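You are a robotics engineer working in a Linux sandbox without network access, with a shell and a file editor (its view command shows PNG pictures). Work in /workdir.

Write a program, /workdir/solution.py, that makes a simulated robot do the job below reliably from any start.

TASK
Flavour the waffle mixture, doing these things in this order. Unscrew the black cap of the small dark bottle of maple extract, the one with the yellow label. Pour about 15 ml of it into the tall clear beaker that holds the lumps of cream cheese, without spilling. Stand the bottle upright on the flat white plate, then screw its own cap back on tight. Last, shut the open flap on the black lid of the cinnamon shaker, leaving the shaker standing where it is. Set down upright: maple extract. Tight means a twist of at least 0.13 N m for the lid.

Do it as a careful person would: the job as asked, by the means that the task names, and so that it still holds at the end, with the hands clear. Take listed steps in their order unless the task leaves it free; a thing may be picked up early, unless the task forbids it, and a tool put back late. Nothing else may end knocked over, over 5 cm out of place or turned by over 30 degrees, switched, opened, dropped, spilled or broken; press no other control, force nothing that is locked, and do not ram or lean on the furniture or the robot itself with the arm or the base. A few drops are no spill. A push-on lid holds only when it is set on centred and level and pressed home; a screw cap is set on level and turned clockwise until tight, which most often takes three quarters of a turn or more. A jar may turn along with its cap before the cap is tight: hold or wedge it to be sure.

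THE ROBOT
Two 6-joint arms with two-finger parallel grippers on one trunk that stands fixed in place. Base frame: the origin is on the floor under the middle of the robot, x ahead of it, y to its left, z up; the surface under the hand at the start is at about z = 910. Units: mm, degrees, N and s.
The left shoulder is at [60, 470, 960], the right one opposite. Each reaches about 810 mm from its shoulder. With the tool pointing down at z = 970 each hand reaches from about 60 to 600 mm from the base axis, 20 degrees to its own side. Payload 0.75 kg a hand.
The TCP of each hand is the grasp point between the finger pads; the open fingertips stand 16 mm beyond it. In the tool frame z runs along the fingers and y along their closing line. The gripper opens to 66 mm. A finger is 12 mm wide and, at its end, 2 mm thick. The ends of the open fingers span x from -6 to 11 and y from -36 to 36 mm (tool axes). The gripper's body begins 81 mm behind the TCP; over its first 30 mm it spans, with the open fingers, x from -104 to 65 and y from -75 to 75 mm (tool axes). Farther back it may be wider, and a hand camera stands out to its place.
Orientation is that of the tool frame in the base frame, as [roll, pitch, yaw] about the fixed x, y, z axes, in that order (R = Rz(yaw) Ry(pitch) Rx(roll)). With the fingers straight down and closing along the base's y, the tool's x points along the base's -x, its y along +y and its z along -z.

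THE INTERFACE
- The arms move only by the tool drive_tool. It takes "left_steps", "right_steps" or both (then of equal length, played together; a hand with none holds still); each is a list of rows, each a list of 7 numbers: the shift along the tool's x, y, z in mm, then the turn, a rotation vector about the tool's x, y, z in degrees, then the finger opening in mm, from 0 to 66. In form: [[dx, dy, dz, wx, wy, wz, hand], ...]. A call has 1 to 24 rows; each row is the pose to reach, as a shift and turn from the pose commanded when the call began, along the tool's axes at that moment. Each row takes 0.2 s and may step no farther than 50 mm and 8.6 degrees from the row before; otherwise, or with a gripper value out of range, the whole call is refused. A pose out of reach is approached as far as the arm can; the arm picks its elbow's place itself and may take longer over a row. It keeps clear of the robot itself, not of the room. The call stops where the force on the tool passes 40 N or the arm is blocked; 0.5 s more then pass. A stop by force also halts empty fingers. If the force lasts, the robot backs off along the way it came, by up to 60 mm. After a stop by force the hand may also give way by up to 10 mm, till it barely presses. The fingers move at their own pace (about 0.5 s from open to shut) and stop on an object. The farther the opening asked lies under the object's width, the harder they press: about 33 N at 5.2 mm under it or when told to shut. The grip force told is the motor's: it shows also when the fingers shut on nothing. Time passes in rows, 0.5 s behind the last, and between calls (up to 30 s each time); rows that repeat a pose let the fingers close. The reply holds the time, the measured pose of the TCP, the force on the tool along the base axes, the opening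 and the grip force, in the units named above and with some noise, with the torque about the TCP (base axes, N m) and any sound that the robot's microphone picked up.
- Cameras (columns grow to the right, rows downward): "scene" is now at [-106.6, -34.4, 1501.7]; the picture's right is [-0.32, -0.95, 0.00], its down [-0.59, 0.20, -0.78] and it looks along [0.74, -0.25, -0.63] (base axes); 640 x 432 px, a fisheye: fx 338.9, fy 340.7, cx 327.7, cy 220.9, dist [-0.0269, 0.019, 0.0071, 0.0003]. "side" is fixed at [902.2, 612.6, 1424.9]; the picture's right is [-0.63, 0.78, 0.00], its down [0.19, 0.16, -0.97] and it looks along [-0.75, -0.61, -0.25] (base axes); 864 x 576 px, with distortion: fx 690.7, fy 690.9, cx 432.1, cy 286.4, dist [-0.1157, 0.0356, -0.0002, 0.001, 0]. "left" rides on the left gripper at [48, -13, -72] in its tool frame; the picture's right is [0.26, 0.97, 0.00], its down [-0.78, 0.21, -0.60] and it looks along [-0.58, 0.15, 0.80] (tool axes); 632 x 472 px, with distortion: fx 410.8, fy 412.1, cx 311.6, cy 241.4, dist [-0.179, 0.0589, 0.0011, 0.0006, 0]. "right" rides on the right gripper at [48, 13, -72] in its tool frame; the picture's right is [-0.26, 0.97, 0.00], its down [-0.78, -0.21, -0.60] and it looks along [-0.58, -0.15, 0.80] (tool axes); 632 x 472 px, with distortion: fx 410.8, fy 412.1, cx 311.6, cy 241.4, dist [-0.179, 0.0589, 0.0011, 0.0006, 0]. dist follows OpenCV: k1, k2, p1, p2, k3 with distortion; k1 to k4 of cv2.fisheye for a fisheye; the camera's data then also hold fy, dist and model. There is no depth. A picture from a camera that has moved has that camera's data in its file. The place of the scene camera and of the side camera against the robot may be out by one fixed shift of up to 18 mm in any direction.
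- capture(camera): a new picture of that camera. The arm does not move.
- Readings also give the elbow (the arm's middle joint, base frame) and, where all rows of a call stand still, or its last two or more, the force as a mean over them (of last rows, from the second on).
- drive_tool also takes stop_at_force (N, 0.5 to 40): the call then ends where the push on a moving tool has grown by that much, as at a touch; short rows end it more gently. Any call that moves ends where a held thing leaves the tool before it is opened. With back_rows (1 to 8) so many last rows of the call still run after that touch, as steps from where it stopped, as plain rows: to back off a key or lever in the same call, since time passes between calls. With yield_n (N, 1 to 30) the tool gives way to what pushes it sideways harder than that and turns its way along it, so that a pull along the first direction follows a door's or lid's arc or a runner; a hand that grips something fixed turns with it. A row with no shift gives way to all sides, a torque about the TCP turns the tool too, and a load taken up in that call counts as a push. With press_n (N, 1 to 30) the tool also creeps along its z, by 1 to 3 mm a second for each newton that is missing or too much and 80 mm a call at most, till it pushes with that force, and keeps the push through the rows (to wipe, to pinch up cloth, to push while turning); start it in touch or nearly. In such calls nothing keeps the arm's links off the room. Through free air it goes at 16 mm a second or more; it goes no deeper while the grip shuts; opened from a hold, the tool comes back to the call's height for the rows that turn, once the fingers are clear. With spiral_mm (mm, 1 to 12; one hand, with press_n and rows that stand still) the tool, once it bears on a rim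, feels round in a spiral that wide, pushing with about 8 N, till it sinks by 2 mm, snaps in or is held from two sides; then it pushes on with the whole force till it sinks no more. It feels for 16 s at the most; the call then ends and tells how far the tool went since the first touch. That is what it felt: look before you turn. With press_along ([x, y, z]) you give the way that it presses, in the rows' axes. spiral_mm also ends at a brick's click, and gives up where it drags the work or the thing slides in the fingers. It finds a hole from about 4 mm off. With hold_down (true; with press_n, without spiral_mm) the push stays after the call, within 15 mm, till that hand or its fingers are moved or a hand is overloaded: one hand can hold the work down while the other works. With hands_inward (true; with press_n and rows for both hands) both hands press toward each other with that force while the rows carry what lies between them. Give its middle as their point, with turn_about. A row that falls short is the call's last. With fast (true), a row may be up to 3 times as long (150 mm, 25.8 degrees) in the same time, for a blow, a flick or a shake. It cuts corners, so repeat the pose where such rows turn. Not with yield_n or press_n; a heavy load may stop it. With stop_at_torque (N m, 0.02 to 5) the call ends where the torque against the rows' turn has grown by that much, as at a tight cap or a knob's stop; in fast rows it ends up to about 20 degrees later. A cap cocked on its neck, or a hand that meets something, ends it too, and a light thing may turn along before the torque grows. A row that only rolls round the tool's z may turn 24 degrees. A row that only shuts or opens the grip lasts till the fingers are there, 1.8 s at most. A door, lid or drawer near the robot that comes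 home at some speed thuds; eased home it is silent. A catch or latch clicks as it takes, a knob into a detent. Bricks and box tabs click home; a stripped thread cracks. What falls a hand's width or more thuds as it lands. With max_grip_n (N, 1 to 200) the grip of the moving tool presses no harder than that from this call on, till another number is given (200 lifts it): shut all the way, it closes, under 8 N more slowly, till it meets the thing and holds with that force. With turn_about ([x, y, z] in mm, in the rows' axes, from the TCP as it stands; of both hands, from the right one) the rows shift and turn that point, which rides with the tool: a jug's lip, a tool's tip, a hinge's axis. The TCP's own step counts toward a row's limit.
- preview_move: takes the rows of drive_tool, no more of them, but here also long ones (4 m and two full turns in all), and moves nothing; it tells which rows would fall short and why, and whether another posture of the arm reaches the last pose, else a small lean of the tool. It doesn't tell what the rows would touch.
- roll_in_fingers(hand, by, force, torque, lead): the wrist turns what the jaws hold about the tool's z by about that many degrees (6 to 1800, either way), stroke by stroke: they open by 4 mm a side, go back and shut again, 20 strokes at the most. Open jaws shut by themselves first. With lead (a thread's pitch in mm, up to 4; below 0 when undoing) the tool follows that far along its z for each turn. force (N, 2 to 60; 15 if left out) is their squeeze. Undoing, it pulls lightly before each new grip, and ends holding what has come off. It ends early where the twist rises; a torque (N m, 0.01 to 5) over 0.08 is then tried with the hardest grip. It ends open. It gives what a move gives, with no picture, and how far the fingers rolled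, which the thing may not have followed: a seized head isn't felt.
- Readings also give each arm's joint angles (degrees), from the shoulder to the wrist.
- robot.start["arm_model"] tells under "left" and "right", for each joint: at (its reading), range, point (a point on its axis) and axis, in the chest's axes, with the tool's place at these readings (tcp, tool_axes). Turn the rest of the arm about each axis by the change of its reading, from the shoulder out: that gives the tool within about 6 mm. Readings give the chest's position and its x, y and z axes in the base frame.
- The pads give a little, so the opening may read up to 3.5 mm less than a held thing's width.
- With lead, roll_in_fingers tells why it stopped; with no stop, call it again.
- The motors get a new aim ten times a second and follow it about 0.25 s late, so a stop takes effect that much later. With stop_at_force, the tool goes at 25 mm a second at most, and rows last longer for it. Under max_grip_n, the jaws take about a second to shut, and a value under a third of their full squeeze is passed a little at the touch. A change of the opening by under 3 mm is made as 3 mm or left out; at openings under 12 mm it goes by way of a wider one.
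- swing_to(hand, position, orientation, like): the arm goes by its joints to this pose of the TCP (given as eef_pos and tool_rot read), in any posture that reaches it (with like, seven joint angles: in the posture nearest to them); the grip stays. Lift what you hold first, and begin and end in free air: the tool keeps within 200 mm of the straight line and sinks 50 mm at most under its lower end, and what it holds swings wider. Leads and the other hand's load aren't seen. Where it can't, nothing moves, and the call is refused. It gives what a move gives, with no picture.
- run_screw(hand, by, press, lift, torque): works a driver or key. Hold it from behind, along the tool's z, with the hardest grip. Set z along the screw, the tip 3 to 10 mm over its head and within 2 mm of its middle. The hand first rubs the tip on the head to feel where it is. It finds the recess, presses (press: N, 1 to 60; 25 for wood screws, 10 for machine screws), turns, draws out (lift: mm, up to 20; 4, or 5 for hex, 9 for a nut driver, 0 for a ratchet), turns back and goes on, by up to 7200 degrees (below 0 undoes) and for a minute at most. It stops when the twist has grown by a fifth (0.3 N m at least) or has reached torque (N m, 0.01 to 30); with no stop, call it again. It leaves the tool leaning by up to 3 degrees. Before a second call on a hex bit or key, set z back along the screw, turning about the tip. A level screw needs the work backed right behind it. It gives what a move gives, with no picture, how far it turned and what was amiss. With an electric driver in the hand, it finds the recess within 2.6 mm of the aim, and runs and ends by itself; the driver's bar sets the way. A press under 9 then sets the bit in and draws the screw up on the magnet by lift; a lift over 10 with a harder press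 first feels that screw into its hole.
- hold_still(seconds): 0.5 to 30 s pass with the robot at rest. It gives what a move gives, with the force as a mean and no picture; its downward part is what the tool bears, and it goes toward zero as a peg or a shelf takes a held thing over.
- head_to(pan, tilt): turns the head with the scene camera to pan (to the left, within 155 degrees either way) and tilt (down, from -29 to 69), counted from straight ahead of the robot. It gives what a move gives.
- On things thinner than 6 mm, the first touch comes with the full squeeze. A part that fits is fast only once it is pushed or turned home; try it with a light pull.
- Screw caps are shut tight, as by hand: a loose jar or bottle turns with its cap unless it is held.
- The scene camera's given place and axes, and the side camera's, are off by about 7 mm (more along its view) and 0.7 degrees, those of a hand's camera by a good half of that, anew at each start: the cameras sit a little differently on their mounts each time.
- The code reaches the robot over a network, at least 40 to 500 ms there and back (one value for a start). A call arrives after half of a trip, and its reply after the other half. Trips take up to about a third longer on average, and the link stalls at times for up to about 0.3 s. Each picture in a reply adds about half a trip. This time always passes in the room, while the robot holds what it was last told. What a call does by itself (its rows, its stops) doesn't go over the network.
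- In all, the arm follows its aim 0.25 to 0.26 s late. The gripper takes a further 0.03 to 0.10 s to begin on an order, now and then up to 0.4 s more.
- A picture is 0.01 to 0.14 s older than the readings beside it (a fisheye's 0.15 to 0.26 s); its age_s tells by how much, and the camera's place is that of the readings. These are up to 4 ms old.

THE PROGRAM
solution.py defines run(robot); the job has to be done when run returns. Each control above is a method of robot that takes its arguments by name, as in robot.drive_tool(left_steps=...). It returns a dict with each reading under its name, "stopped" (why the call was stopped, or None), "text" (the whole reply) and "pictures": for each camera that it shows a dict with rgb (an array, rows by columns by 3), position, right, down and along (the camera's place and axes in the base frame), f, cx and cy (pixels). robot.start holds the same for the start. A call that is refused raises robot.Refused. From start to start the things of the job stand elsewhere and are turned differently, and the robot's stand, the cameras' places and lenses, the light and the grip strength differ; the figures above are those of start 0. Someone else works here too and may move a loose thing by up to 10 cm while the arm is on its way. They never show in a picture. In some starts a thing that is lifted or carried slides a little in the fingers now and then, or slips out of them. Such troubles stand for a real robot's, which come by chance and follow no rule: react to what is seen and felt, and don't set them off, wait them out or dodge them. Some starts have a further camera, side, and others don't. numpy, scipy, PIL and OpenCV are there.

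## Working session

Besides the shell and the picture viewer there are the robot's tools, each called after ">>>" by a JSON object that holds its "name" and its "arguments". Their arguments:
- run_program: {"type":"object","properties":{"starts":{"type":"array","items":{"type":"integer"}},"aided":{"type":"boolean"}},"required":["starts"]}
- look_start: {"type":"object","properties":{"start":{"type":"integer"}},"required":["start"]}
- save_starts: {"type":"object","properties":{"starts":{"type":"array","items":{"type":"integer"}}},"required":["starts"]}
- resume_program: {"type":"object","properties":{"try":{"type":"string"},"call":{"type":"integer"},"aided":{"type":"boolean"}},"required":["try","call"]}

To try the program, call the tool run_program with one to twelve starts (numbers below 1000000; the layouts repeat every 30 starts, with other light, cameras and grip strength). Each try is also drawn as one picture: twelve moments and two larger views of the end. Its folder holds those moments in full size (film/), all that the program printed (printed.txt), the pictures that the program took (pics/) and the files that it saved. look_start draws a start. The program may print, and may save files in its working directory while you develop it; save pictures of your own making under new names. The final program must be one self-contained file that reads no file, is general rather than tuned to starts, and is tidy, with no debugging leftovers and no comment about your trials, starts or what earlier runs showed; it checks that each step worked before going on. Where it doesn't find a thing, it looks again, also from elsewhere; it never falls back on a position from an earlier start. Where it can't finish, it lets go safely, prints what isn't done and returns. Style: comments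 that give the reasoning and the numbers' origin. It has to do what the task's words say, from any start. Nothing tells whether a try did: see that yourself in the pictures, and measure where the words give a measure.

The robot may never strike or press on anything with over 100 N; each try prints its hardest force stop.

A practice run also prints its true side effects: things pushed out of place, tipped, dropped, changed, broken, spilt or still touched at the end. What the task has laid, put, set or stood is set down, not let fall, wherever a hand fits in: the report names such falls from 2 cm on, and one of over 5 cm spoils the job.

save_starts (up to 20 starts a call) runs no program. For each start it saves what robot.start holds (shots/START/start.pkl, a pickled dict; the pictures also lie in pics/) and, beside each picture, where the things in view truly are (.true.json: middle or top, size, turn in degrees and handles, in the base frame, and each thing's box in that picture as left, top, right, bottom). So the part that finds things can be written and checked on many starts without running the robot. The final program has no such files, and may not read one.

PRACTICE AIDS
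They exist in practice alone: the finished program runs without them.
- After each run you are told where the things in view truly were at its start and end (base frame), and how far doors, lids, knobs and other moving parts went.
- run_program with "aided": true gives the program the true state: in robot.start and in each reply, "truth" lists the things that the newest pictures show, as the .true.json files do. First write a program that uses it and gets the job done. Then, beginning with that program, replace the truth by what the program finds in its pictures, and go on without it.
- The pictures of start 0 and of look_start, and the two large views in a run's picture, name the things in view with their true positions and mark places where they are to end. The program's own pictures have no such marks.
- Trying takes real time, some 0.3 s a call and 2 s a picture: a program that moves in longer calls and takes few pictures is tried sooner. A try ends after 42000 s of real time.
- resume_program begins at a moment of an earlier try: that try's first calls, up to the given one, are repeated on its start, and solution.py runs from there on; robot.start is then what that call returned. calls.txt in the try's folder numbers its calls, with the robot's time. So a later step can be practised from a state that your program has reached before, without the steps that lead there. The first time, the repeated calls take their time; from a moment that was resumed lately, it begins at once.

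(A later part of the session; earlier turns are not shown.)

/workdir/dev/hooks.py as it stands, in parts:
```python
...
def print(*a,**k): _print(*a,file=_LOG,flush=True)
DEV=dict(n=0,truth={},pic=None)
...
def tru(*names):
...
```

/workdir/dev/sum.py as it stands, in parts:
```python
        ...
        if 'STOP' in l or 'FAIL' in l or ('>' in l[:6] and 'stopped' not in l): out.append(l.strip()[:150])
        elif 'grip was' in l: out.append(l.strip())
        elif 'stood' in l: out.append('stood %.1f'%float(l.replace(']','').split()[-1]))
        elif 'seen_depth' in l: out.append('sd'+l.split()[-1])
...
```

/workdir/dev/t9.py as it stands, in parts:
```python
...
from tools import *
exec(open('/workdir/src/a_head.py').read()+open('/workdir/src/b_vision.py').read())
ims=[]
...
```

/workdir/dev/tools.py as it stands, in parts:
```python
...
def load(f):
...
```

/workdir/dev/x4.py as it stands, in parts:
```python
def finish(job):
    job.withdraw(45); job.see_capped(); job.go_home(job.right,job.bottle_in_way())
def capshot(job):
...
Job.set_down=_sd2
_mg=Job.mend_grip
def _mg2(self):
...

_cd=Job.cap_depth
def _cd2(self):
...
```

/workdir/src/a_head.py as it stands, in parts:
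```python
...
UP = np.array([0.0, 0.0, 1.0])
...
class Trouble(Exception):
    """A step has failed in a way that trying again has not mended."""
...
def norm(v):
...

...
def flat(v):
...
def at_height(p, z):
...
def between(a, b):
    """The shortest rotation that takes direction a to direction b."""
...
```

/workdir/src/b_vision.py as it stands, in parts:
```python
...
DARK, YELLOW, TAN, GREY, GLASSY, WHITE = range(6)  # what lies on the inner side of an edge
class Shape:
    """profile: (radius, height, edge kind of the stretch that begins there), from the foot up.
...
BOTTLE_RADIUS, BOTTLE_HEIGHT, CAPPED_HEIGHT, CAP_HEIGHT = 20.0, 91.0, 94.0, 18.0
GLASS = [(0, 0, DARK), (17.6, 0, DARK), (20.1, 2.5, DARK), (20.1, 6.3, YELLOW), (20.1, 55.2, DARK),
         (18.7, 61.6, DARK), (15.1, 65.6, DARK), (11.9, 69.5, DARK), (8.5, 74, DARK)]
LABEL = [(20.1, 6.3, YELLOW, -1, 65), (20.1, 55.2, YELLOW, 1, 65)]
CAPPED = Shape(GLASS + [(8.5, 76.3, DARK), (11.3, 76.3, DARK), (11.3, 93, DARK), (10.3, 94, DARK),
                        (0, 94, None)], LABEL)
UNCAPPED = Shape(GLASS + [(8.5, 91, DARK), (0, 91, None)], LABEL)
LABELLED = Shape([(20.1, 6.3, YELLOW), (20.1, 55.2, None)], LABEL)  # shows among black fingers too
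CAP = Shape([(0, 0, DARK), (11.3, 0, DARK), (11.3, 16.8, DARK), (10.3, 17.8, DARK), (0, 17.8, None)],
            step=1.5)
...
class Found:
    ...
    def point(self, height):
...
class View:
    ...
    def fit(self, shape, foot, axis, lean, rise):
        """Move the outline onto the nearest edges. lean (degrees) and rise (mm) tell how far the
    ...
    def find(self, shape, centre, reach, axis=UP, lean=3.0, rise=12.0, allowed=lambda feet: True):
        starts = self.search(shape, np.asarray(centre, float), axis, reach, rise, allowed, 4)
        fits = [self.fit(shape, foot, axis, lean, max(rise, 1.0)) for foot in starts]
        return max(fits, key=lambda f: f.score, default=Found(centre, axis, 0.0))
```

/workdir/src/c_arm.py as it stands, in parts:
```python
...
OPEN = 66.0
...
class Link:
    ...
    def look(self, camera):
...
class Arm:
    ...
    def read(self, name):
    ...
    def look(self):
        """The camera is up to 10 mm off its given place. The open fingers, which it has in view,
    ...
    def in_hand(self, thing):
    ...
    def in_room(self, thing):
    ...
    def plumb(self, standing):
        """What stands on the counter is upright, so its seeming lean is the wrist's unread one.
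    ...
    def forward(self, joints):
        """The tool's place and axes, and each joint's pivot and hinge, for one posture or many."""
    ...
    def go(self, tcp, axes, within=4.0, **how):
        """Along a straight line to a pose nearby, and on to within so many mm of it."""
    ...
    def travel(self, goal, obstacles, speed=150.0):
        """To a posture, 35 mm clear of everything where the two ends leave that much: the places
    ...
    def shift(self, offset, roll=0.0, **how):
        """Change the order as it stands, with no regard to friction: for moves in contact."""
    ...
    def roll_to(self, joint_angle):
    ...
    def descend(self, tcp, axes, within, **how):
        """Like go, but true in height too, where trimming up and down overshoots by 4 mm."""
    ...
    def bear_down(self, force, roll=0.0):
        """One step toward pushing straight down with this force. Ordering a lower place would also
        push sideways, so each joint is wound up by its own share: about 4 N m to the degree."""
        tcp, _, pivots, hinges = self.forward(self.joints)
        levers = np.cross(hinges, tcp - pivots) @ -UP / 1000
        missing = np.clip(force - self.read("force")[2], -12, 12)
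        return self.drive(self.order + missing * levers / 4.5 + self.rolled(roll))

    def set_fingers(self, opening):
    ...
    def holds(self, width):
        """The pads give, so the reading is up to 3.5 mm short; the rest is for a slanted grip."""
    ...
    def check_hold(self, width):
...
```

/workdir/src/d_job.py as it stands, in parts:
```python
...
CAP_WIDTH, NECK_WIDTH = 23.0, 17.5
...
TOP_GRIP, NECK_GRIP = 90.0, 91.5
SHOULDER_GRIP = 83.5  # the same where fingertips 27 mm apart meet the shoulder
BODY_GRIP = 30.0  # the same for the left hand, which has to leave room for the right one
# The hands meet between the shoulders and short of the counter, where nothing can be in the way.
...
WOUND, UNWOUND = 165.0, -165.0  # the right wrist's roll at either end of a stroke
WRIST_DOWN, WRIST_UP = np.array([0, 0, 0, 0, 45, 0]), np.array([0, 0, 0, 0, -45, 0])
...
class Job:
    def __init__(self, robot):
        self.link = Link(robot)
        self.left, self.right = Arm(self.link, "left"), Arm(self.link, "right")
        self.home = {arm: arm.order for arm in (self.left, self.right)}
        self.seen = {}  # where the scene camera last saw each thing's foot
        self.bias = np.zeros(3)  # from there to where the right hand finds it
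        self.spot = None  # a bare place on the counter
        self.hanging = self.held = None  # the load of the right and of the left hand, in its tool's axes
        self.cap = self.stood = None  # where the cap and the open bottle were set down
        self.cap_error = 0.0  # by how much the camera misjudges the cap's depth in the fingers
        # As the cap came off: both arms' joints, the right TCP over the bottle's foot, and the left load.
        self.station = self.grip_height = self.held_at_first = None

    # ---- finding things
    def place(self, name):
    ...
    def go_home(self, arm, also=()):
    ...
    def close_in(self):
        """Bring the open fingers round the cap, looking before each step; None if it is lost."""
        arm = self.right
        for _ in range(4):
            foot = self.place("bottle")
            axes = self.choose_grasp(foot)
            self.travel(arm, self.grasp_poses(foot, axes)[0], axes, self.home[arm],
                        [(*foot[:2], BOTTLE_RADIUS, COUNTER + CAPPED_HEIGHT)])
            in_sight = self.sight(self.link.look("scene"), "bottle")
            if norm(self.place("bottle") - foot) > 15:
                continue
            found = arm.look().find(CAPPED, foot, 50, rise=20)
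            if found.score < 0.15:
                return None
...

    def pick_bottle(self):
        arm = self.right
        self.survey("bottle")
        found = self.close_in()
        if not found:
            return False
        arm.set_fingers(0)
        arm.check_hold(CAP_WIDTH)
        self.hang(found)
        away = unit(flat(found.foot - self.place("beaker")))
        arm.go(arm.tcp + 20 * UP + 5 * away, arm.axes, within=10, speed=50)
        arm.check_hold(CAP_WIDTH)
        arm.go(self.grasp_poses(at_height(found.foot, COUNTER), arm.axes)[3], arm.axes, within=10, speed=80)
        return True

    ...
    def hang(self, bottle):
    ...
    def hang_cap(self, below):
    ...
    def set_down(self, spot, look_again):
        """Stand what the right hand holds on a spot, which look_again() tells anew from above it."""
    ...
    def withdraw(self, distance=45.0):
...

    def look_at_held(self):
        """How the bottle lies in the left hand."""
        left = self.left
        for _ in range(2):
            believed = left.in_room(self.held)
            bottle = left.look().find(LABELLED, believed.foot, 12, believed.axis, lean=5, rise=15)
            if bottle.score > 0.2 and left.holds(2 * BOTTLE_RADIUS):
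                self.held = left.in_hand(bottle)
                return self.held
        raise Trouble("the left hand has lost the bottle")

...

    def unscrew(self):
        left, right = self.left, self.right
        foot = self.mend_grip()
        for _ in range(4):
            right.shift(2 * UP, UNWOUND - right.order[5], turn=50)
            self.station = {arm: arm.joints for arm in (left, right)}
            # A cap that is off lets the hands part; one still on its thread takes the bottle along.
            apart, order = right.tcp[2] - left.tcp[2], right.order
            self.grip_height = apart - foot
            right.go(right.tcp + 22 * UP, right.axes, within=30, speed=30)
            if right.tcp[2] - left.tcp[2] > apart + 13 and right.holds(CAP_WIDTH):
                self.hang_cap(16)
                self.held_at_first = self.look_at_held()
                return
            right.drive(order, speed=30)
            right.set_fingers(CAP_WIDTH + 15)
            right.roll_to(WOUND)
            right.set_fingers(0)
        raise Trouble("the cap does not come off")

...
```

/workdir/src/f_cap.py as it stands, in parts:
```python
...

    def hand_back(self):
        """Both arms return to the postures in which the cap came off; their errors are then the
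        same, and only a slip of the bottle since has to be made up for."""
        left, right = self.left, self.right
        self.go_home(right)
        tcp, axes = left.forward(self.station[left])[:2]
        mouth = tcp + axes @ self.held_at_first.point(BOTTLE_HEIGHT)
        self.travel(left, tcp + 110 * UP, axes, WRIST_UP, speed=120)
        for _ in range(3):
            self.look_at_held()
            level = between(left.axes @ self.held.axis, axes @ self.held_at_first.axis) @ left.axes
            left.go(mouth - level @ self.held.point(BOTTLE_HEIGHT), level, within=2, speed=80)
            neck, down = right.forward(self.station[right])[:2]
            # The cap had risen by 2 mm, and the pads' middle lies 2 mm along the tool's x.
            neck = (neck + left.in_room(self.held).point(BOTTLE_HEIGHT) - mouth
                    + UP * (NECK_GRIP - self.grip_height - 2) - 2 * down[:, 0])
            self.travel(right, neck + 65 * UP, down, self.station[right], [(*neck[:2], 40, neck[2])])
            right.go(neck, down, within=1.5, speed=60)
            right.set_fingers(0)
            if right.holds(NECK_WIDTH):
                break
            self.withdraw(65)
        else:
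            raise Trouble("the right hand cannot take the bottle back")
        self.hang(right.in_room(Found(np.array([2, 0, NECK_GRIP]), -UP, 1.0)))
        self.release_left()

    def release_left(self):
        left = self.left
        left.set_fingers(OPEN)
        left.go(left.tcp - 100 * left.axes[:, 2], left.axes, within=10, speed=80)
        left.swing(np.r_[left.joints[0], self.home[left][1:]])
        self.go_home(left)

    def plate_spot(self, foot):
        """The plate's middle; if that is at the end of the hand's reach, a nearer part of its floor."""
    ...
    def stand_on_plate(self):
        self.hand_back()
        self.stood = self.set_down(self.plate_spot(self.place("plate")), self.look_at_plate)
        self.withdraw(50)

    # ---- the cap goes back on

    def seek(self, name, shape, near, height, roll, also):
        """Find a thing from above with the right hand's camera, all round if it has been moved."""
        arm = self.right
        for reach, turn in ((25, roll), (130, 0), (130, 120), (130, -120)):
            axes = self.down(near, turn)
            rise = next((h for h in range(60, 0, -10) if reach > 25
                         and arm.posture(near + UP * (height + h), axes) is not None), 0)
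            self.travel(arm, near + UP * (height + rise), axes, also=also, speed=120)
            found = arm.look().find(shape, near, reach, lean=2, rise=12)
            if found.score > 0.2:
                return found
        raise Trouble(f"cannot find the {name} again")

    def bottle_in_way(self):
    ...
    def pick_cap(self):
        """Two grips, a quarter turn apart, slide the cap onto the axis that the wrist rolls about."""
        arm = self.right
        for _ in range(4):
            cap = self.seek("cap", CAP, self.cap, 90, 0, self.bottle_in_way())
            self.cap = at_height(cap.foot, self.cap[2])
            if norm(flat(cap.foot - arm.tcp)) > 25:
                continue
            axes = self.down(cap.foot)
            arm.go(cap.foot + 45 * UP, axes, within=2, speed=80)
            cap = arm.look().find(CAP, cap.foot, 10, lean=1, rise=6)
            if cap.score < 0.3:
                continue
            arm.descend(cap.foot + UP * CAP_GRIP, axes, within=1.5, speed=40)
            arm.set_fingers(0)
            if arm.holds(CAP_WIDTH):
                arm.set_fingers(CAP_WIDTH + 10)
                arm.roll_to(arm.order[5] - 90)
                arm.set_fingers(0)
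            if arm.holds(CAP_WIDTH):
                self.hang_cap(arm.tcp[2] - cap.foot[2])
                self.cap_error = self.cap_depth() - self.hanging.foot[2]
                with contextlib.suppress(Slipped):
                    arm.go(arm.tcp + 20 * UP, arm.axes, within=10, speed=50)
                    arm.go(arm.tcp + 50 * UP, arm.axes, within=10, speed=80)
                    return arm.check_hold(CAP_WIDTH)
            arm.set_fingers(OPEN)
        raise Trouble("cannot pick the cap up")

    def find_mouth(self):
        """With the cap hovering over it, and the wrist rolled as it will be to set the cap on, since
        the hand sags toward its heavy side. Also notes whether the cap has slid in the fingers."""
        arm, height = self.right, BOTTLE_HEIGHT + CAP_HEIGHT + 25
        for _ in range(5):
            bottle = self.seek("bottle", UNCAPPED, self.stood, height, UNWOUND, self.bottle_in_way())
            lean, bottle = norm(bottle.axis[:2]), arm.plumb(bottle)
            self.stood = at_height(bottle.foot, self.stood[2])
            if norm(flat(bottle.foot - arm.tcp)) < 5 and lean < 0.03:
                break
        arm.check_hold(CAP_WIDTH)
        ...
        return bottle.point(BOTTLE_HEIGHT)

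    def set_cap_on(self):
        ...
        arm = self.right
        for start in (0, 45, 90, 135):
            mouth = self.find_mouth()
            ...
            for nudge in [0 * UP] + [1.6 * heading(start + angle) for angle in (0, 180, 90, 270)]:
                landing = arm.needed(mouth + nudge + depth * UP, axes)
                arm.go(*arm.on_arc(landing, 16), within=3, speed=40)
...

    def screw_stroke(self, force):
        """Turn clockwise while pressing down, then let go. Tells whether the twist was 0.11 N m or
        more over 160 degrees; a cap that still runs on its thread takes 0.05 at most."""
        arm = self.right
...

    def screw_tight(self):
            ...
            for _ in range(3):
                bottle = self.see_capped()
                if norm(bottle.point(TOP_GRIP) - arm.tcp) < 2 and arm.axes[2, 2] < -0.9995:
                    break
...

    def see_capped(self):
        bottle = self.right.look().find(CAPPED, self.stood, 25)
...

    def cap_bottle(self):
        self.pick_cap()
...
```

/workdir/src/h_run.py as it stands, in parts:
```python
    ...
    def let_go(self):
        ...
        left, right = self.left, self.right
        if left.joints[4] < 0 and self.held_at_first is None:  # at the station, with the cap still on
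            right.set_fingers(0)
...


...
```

View /workdir/m1.png

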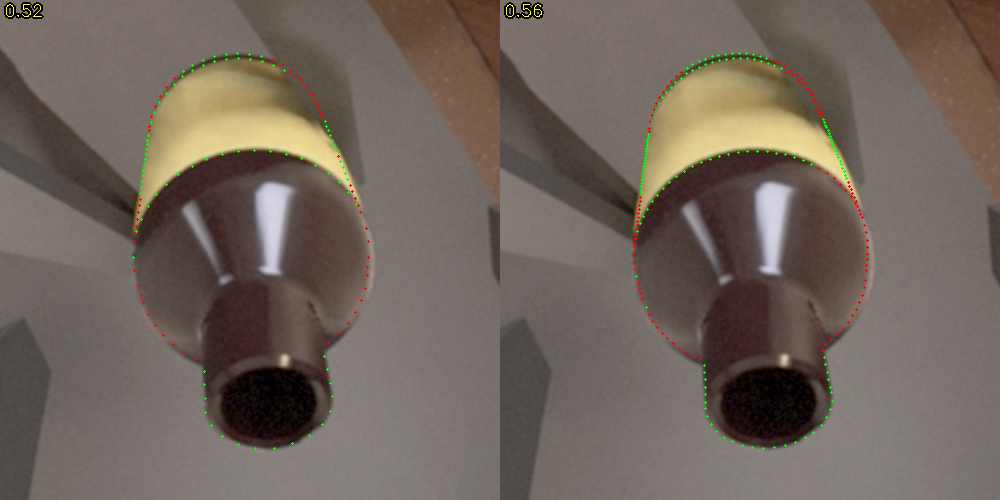

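```bash
cd /workdir; python3 - <<'E'
p='src/b_vision.py'; s=open(p).read()
s=s.replace('''CAPPED = Shape(GLASS + [(8.5, 76.3, DARK), (11.3, 76.3, DARK), (11.3, 93, DARK), (10.3, 94, DARK),
                        (0, 94, None)], LABEL)
UNCAPPED = Shape(GLASS + [(8.5, 91, DARK), (0, 91, None)], LABEL)
''','''CAPPED = Shape(GLASS + [(8.5, 76.3, DARK), (11.3, 76.3, DARK), (11.3, 93, DARK), (10.3, 94, DARK),
                        (0, 94, None)], LABEL)
UNCAPPED = Shape(GLASS + [(8.5, 91, DARK), (0, 91, None)], LABEL + [(20.1, 55.2, DARK, -1, 80)], 1.5)
''')
open(p,'w').write(s)

p='src/d_job.py'; s=open(p).read()
a=s.index('    def look_at_held(self):'); b=s.index('        for _ in range(4):\n            right.shift(2 * UP')
s=s[:a]+'''    def unscrew(self):
        left, right = self.left, self.right
        right.set_fingers(OPEN)  # the bottle may have slid, and a grip off the roll's axis would wrench it
        self.centre_on(CAPPED, right.in_room(self.hanging), TOP_GRIP)
        right.set_fingers(0)
'''+s[b:]
s=s.replace("            self.grip_height = apart - foot\n","")
s=s.replace('''                self.hang_cap(16)
                self.held_at_first = self.look_at_held()
                return
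''','''                self.hang_cap(16)
                return left.check_hold(2 * BOTTLE_RADIUS)
''')
s=s.replace("SHOULDER_GRIP = 83.5  # the same where fingertips 27 mm apart meet the shoulder\n","")
s=s.replace('''        # As the cap came off: both arms' joints, the right TCP over the bottle's foot, and the left load.
        self.station = self.grip_height = self.held_at_first = None
''','''        self.station = None  # both arms' joints as the cap came off
''')
s=s.replace('''    def pick_bottle(self):
''','''    def see_bottle(self, shape, bottle, standing):
        """The bottle between the open right fingers, within 20 mm of where it is thought to be."""
        for _ in range(2):
            found = self.right.look().find(shape, bottle.foot, 20, bottle.axis, lean=5, rise=18)
            if found.score > 0.2:
                return self.right.plumb(found) if standing else found
        raise Trouble("the bottle is not between the right hand's fingers")

    def centre_on(self, shape, bottle, grip, standing=False):
        """Bring the TCP onto the bottle's axis, so far over its foot, and the tool in line with it."""
        arm = self.right
        for moves_left in (3, 2, 1, 0):
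            bottle = self.see_bottle(shape, bottle, standing)
            seen = arm.in_hand(bottle)
            miss = seen.point(grip)
            if not moves_left or (norm(miss[:2]) < 1.7 and abs(miss[2]) < 2.5 and norm(seen.axis[:2]) < 0.035):
                return bottle
            arm.descend(bottle.point(grip), between(arm.axes[:, 2], -bottle.axis) @ arm.axes, within=1.2, speed=40)

    def pick_bottle(self):
''')
open(p,'w').write(s)

p='src/e_pour.py'; s=open(p).read()
a=s.index('    def hand_back(self):'); b=s.index('    def release_left(self):')
s=s[:a]+'''    def hand_back(self):
        """Both arms return to the postures in which the cap came off, where their errors are the same."""
        left, right = self.left, self.right
        self.go_home(right)
        tcp, axes = left.forward(self.station[left])[:2]
        self.travel(left, tcp + 110 * UP, axes, WRIST_UP, speed=120)
        left.go(tcp, axes, speed=80)
        left.check_hold(2 * BOTTLE_RADIUS)
        neck, down = right.forward(self.station[right])[:2]
        bottle = Found(neck - (TOP_GRIP + 4) * UP, UP, 1.0)  # the cap had risen by 4 mm
        self.travel(right, neck + 65 * UP, down, self.station[right], [(*neck[:2], 40, neck[2])])
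        right.go(neck + 10 * UP, down, speed=60)
        for _ in range(3):
            bottle = self.centre_on(UNCAPPED, bottle, NECK_GRIP)
            right.set_fingers(0)
            if right.holds(NECK_WIDTH):
                self.hang(bottle)
                return self.release_left()
            right.set_fingers(OPEN)
        raise Trouble("the right hand cannot take the bottle back")

'''+s[b:]
s=s.replace('''        self.hand_back()
        self.stood = self.set_down(self.plate_spot(self.place("plate")), self.look_at_plate)
        self.withdraw(50)
''','''        """Before the hand leaves, it measures the bottle's height and its own lean, rolled as it
        will be to set the cap on: it sags toward its heavy side, and the cap will hide the neck."""
        self.hand_back()
        stood = self.set_down(self.plate_spot(self.place("plate")), self.look_at_plate)
        self.right.set_fingers(OPEN)
        self.right.roll_to(UNWOUND)
        self.stood = self.centre_on(UNCAPPED, Found(stood, UP, 1.0), BOTTLE_HEIGHT + 6, standing=True).foot
        self.withdraw(45)
''')
open(p,'w').write(s)

p='src/f_cap.py'; s=open(p).read()
s=s.replace('''found = arm.look().find(shape, near, reach, lean=2, rise=12)''','''found = arm.look().find(shape, near, reach, **doubt)''').replace("def seek(self, name, shape, near, height, roll, also):","def seek(self, name, shape, near, height, roll, **doubt):").replace("also=also, speed","also=self.bottle_in_way(), speed")
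s=s.replace('self.seek("cap", CAP, self.cap, 90, 0, self.bottle_in_way())','self.seek("cap", CAP, self.cap, 90, 0, lean=2, rise=12)')
a=s.index('    def find_mouth(self):'); b=s.index('        arm.check_hold(CAP_WIDTH)\n        self.hang_cap(self.cap_depth')
s=s[:a]+'''    def find_mouth(self):
        """With the cap hovering over it. Also notes whether the cap has slid in the fingers."""
        arm, height = self.right, BOTTLE_HEIGHT + CAP_HEIGHT + 25
        for _ in range(5):
            bottle = self.seek("bottle", UNCAPPED, self.stood, height, UNWOUND, lean=0.1, rise=0.2)
            self.stood = at_height(bottle.foot, self.stood[2])
            if norm(flat(bottle.foot - arm.tcp)) < 6:
                break
'''+s[b:]
a=s.index('        for start in (0, 45, 90, 135):'); b=s.index('                landing = ')
s=s[:a]+'''        # A honeycomb of places, drawn out along the camera's line of sight, which is the tool's x.
        nudges = [[1.9 * (i + j / 2), 1.65 * j, 0] for i in range(-3, 4) for j in range(-2, 3)]
        nudges.sort(key=lambda nudge: norm(np.multiply(nudge, [0.7, 1, 0])))
        for count in (7, 15, 15, 15):
            mouth = self.find_mouth()
            axes, depth = self.down(mouth, UNWOUND), self.hanging.foot[2]
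            for nudge in nudges[:count] @ axes.T:
'''+s[b:]
a=s.index('            for _ in range(3):\n                bottle = self.see_capped()'); b=s.index('            arm.set_fingers(0)\n            if self.screw_stroke')
s=s[:a]+'''            self.stood = self.centre_on(CAPPED, Found(self.stood, UP, 1.0), TOP_GRIP, standing=True).foot
'''+s[b:]
a=s.index('    def see_capped(self):'); b=s.index('    def cap_bottle(self):')
s=s[:a]+s[b:]
s=s.replace("        self.see_capped()\n","        self.see_bottle(CAPPED, Found(self.stood, UP, 1.0), standing=True)\n")
s=s.replace("0.11 N m or\n        more over 160 degrees; a cap that still runs on its thread takes 0.05 at most","0.15 N m or\n        more over 160 degrees; with a cap that still runs on its thread it reads 0.05 at most").replace("> 0.11","> 0.15")
open(p,'w').write(s)
p='src/b_vision.py'; s=open(p).read()
s=s.replace("self.fit(shape, foot, axis, lean, max(rise, 1.0))","self.fit(shape, foot, axis, lean, rise or 1.0)")
open(p,'w').write(s)
p='src/c_arm.py'; s=open(p).read()
s=s.replace('np.clip(force - self.read("force")[2], -12, 12)','np.clip(force - self.read("force")[2], -12, 9)')
open(p,'w').write(s)
p='src/f_cap.py'; s=open(p).read()
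s=s.replace("        for _ in range(3):\n            arm.bear_down(force)\n","        for _ in range(4):\n            arm.bear_down(force)\n")
open(p,'w').write(s)
p='src/h_run.py'; s=open(p).read()
s=s.replace("self.held_at_first is None","self.station is None")
open(p,'w').write(s)
p='dev/x4.py'; s=open(p).read()
a=s.index('_mg=Job.mend_grip'); b=s.index('_cd=Job.cap_depth')
s=s[:a]+'''_co=Job.centre_on
def _co2(self,shape,b,g,**k):
    n=DEV['n']; r=_co(self,shape,b,g,**k); h=self.right.in_hand(r); print('   centred',DEV['n']-n,'%.2f'%r.score,h.point(g),h.axis[:2]*57.3,'z err %.1f'%(r.point(45)[2]-DEV['truth'].get('maple extract bottle',{}).get('centre',[0,0,0])[2]),tru('maple extract bottle')); return r
Job.centre_on=_co2
_fm=Job.find_mouth
def _fm2(self):
    b=self.stood; r=_fm(self); T=DEV['truth']
    print('   mouth moved',self.stood-b,'err',(r-self.right.tcp)[:2]-(np.array(T['maple extract bottle']['centre'])-T['lid']['centre'])[:2] if T else ''); return r
Job.find_mouth=_fm2
'''+s[b:]
s=s.replace("job.see_capped();","job.see_bottle(CAPPED,Found(job.stood,UP,1.),True);")
open(p,'w').write(s)
p='dev/sum.py'; s=open(p).read()
s=s.replace("elif 'grip was' in l","elif 'mouth moved' in l").replace("        elif 'stood'","        elif 'centred' in l: out.append('c'+l.split()[1]+' z'+l.split('z err')[1].split()[0]+' '+l.split('rel')[0].split()[-2])\n        elif 'stood'").replace("[:150]","[:60]")
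open(p,'w').write(s)
E
python3 dev/build.py fetch_bottle,hand_to_left,unscrew,park_cap,stand_on_plate,pick_cap,set_cap_on,screw_tight,finish,shut_flap dev/x4.py
```

```text
Traceback (most recent call last):
  File "<stdin>", line 56, in <module>
ValueError: substring not found
```

>>> {"name": "run_program", "arguments": {"starts": [7,12], "aided": true}}

```text
start 7: the program crashed; ended at 0 s after 0 calls; force stops 0; side effects: none; picture: runs/041_start7/film.png
truly, at the start (base frame, mm): maple extract bottle middle [374.0, -193.0, 955.0], turned -5.0 degrees; mixing beaker middle [416.0, 36.0, 1005.0], turned 116.0 degrees; side plate middle [329.0, -374.0, 920.0], turned 100.0 degrees; cinnamon shaker flap middle [379.0, 180.0, 1055.0], turned to 88.0 degrees (shut 0.0, open 110.0); tongs middle [514.0, -431.0, 925.0], turned -90.0 degrees; cinnamon shaker cap middle [380.0, 180.0, 1029.0], turned -90.0 degrees; lid middle [374.0, -193.0, 995.0], turned -5.0 degrees; cereal bowl middle [564.0, 377.0, 962.0], turned -90.0 degrees; cinnamon shaker middle [380.0, 180.0, 972.0], turned -90.0 degrees; stick blender middle [575.0, -341.0, 940.0], turned -90.0 degrees; blender button middle [575.0, -232.0, 969.0], slid to -0.0 (shut 0.0, open 3.0)
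truly, at the end (base frame, mm): maple extract bottle middle [374.0, -193.0, 955.0], turned -5.0 degrees; mixing beaker middle [416.0, 36.0, 1005.0], turned 116.0 degrees; side plate middle [329.0, -374.0, 920.0], turned 100.0 degrees; cinnamon shaker flap middle [379.0, 180.0, 1055.0], turned to 88.0 degrees (shut 0.0, open 110.0); tongs middle [514.0, -431.0, 925.0], turned -90.0 degrees; cinnamon shaker cap middle [380.0, 180.0, 1029.0], turned -90.0 degrees; lid middle [374.0, -193.0, 995.0], turned -5.0 degrees; cereal bowl middle [564.0, 377.0, 962.0], turned -90.0 degrees; cinnamon shaker middle [380.0, 180.0, 972.0], turned -90.0 degrees; stick blender middle [575.0, -341.0, 940.0], turned -90.0 degrees; blender button middle [575.0, -232.0, 969.0], slid to -0.0 (shut 0.0, open 3.0)
truly, parts that move: cinnamon shaker flap turns from 0 (shut) to 110 (open) degrees: 88 at the start, 88 to 88 on the way, 88 at the end; blender button slides from 0 (shut) to 3 (open) mm: -0 at the start, -0 to -0 on the way, -0 at the end
Traceback (most recent call last):
  File "solution.py", line 1597, in <module>
    _mg=Job.mend_grip
        ^^^^^^^^^^^^^
AttributeError: type object 'Job' has no attribute 'mend_grip'

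start 12: the program crashed; ended at 0 s after 0 calls; force stops 0; side effects: none; picture: runs/041_start12/film.png
truly, at the start (base frame, mm): maple extract bottle middle [498.0, -167.0, 955.0], turned -158.0 degrees; mixing beaker middle [479.0, -65.0, 1005.0], turned 83.0 degrees; side plate middle [410.0, -331.0, 920.0], turned -4.0 degrees; cinnamon shaker flap middle [429.0, 130.0, 1055.0], turned to 88.0 degrees (shut 0.0, open 110.0); tongs middle [564.0, -481.0, 925.0], turned -90.0 degrees; cinnamon shaker cap middle [430.0, 130.0, 1029.0], turned -90.0 degrees; lid middle [498.0, -167.0, 995.0], turned -158.0 degrees; cereal bowl middle [614.0, 327.0, 962.0], turned -90.0 degrees; cinnamon shaker middle [430.0, 130.0, 972.0], turned -90.0 degrees; stick blender middle [625.0, -391.0, 940.0], turned -90.0 degrees; blender button middle [625.0, -282.0, 969.0], slid to -0.0 (shut 0.0, open 3.0)
truly, at the end (base frame, mm): maple extract bottle middle [498.0, -167.0, 955.0], turned -158.0 degrees; mixing beaker middle [479.0, -65.0, 1005.0], turned 83.0 degrees; side plate middle [410.0, -331.0, 920.0], turned -4.0 degrees; cinnamon shaker flap middle [429.0, 130.0, 1055.0], turned to 88.0 degrees (shut 0.0, open 110.0); tongs middle [564.0, -481.0, 925.0], turned -90.0 degrees; cinnamon shaker cap middle [430.0, 130.0, 1029.0], turned -90.0 degrees; lid middle [498.0, -167.0, 995.0], turned -158.0 degrees; cereal bowl middle [614.0, 327.0, 962.0], turned -90.0 degrees; cinnamon shaker middle [430.0, 130.0, 972.0], turned -90.0 degrees; stick blender middle [625.0, -391.0, 940.0], turned -90.0 degrees; blender button middle [625.0, -282.0, 969.0], slid to -0.0 (shut 0.0, open 3.0)
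truly, parts that move: cinnamon shaker flap turns from 0 (shut) to 110 (open) degrees: 88 at the start, 88 to 88 on the way, 88 at the end; blender button slides from 0 (shut) to 3 (open) mm: -0 at the start, -0 to -0 on the way, -0 at the end
Traceback (most recent call last):
  File "solution.py", line 1597, in <module>
    _mg=Job.mend_grip
        ^^^^^^^^^^^^^
AttributeError: type object 'Job' has no attribute 'mend_grip'
```

```bash
cd /workdir; python3 dev/sum.py 41; grep -h "centred\|== unscrew" runs/041*/log.txt | cut -c1-130
```

```text
041_start12 |  | landings None | low {} | 
041_start7 |  | landings None | low {} | 
```

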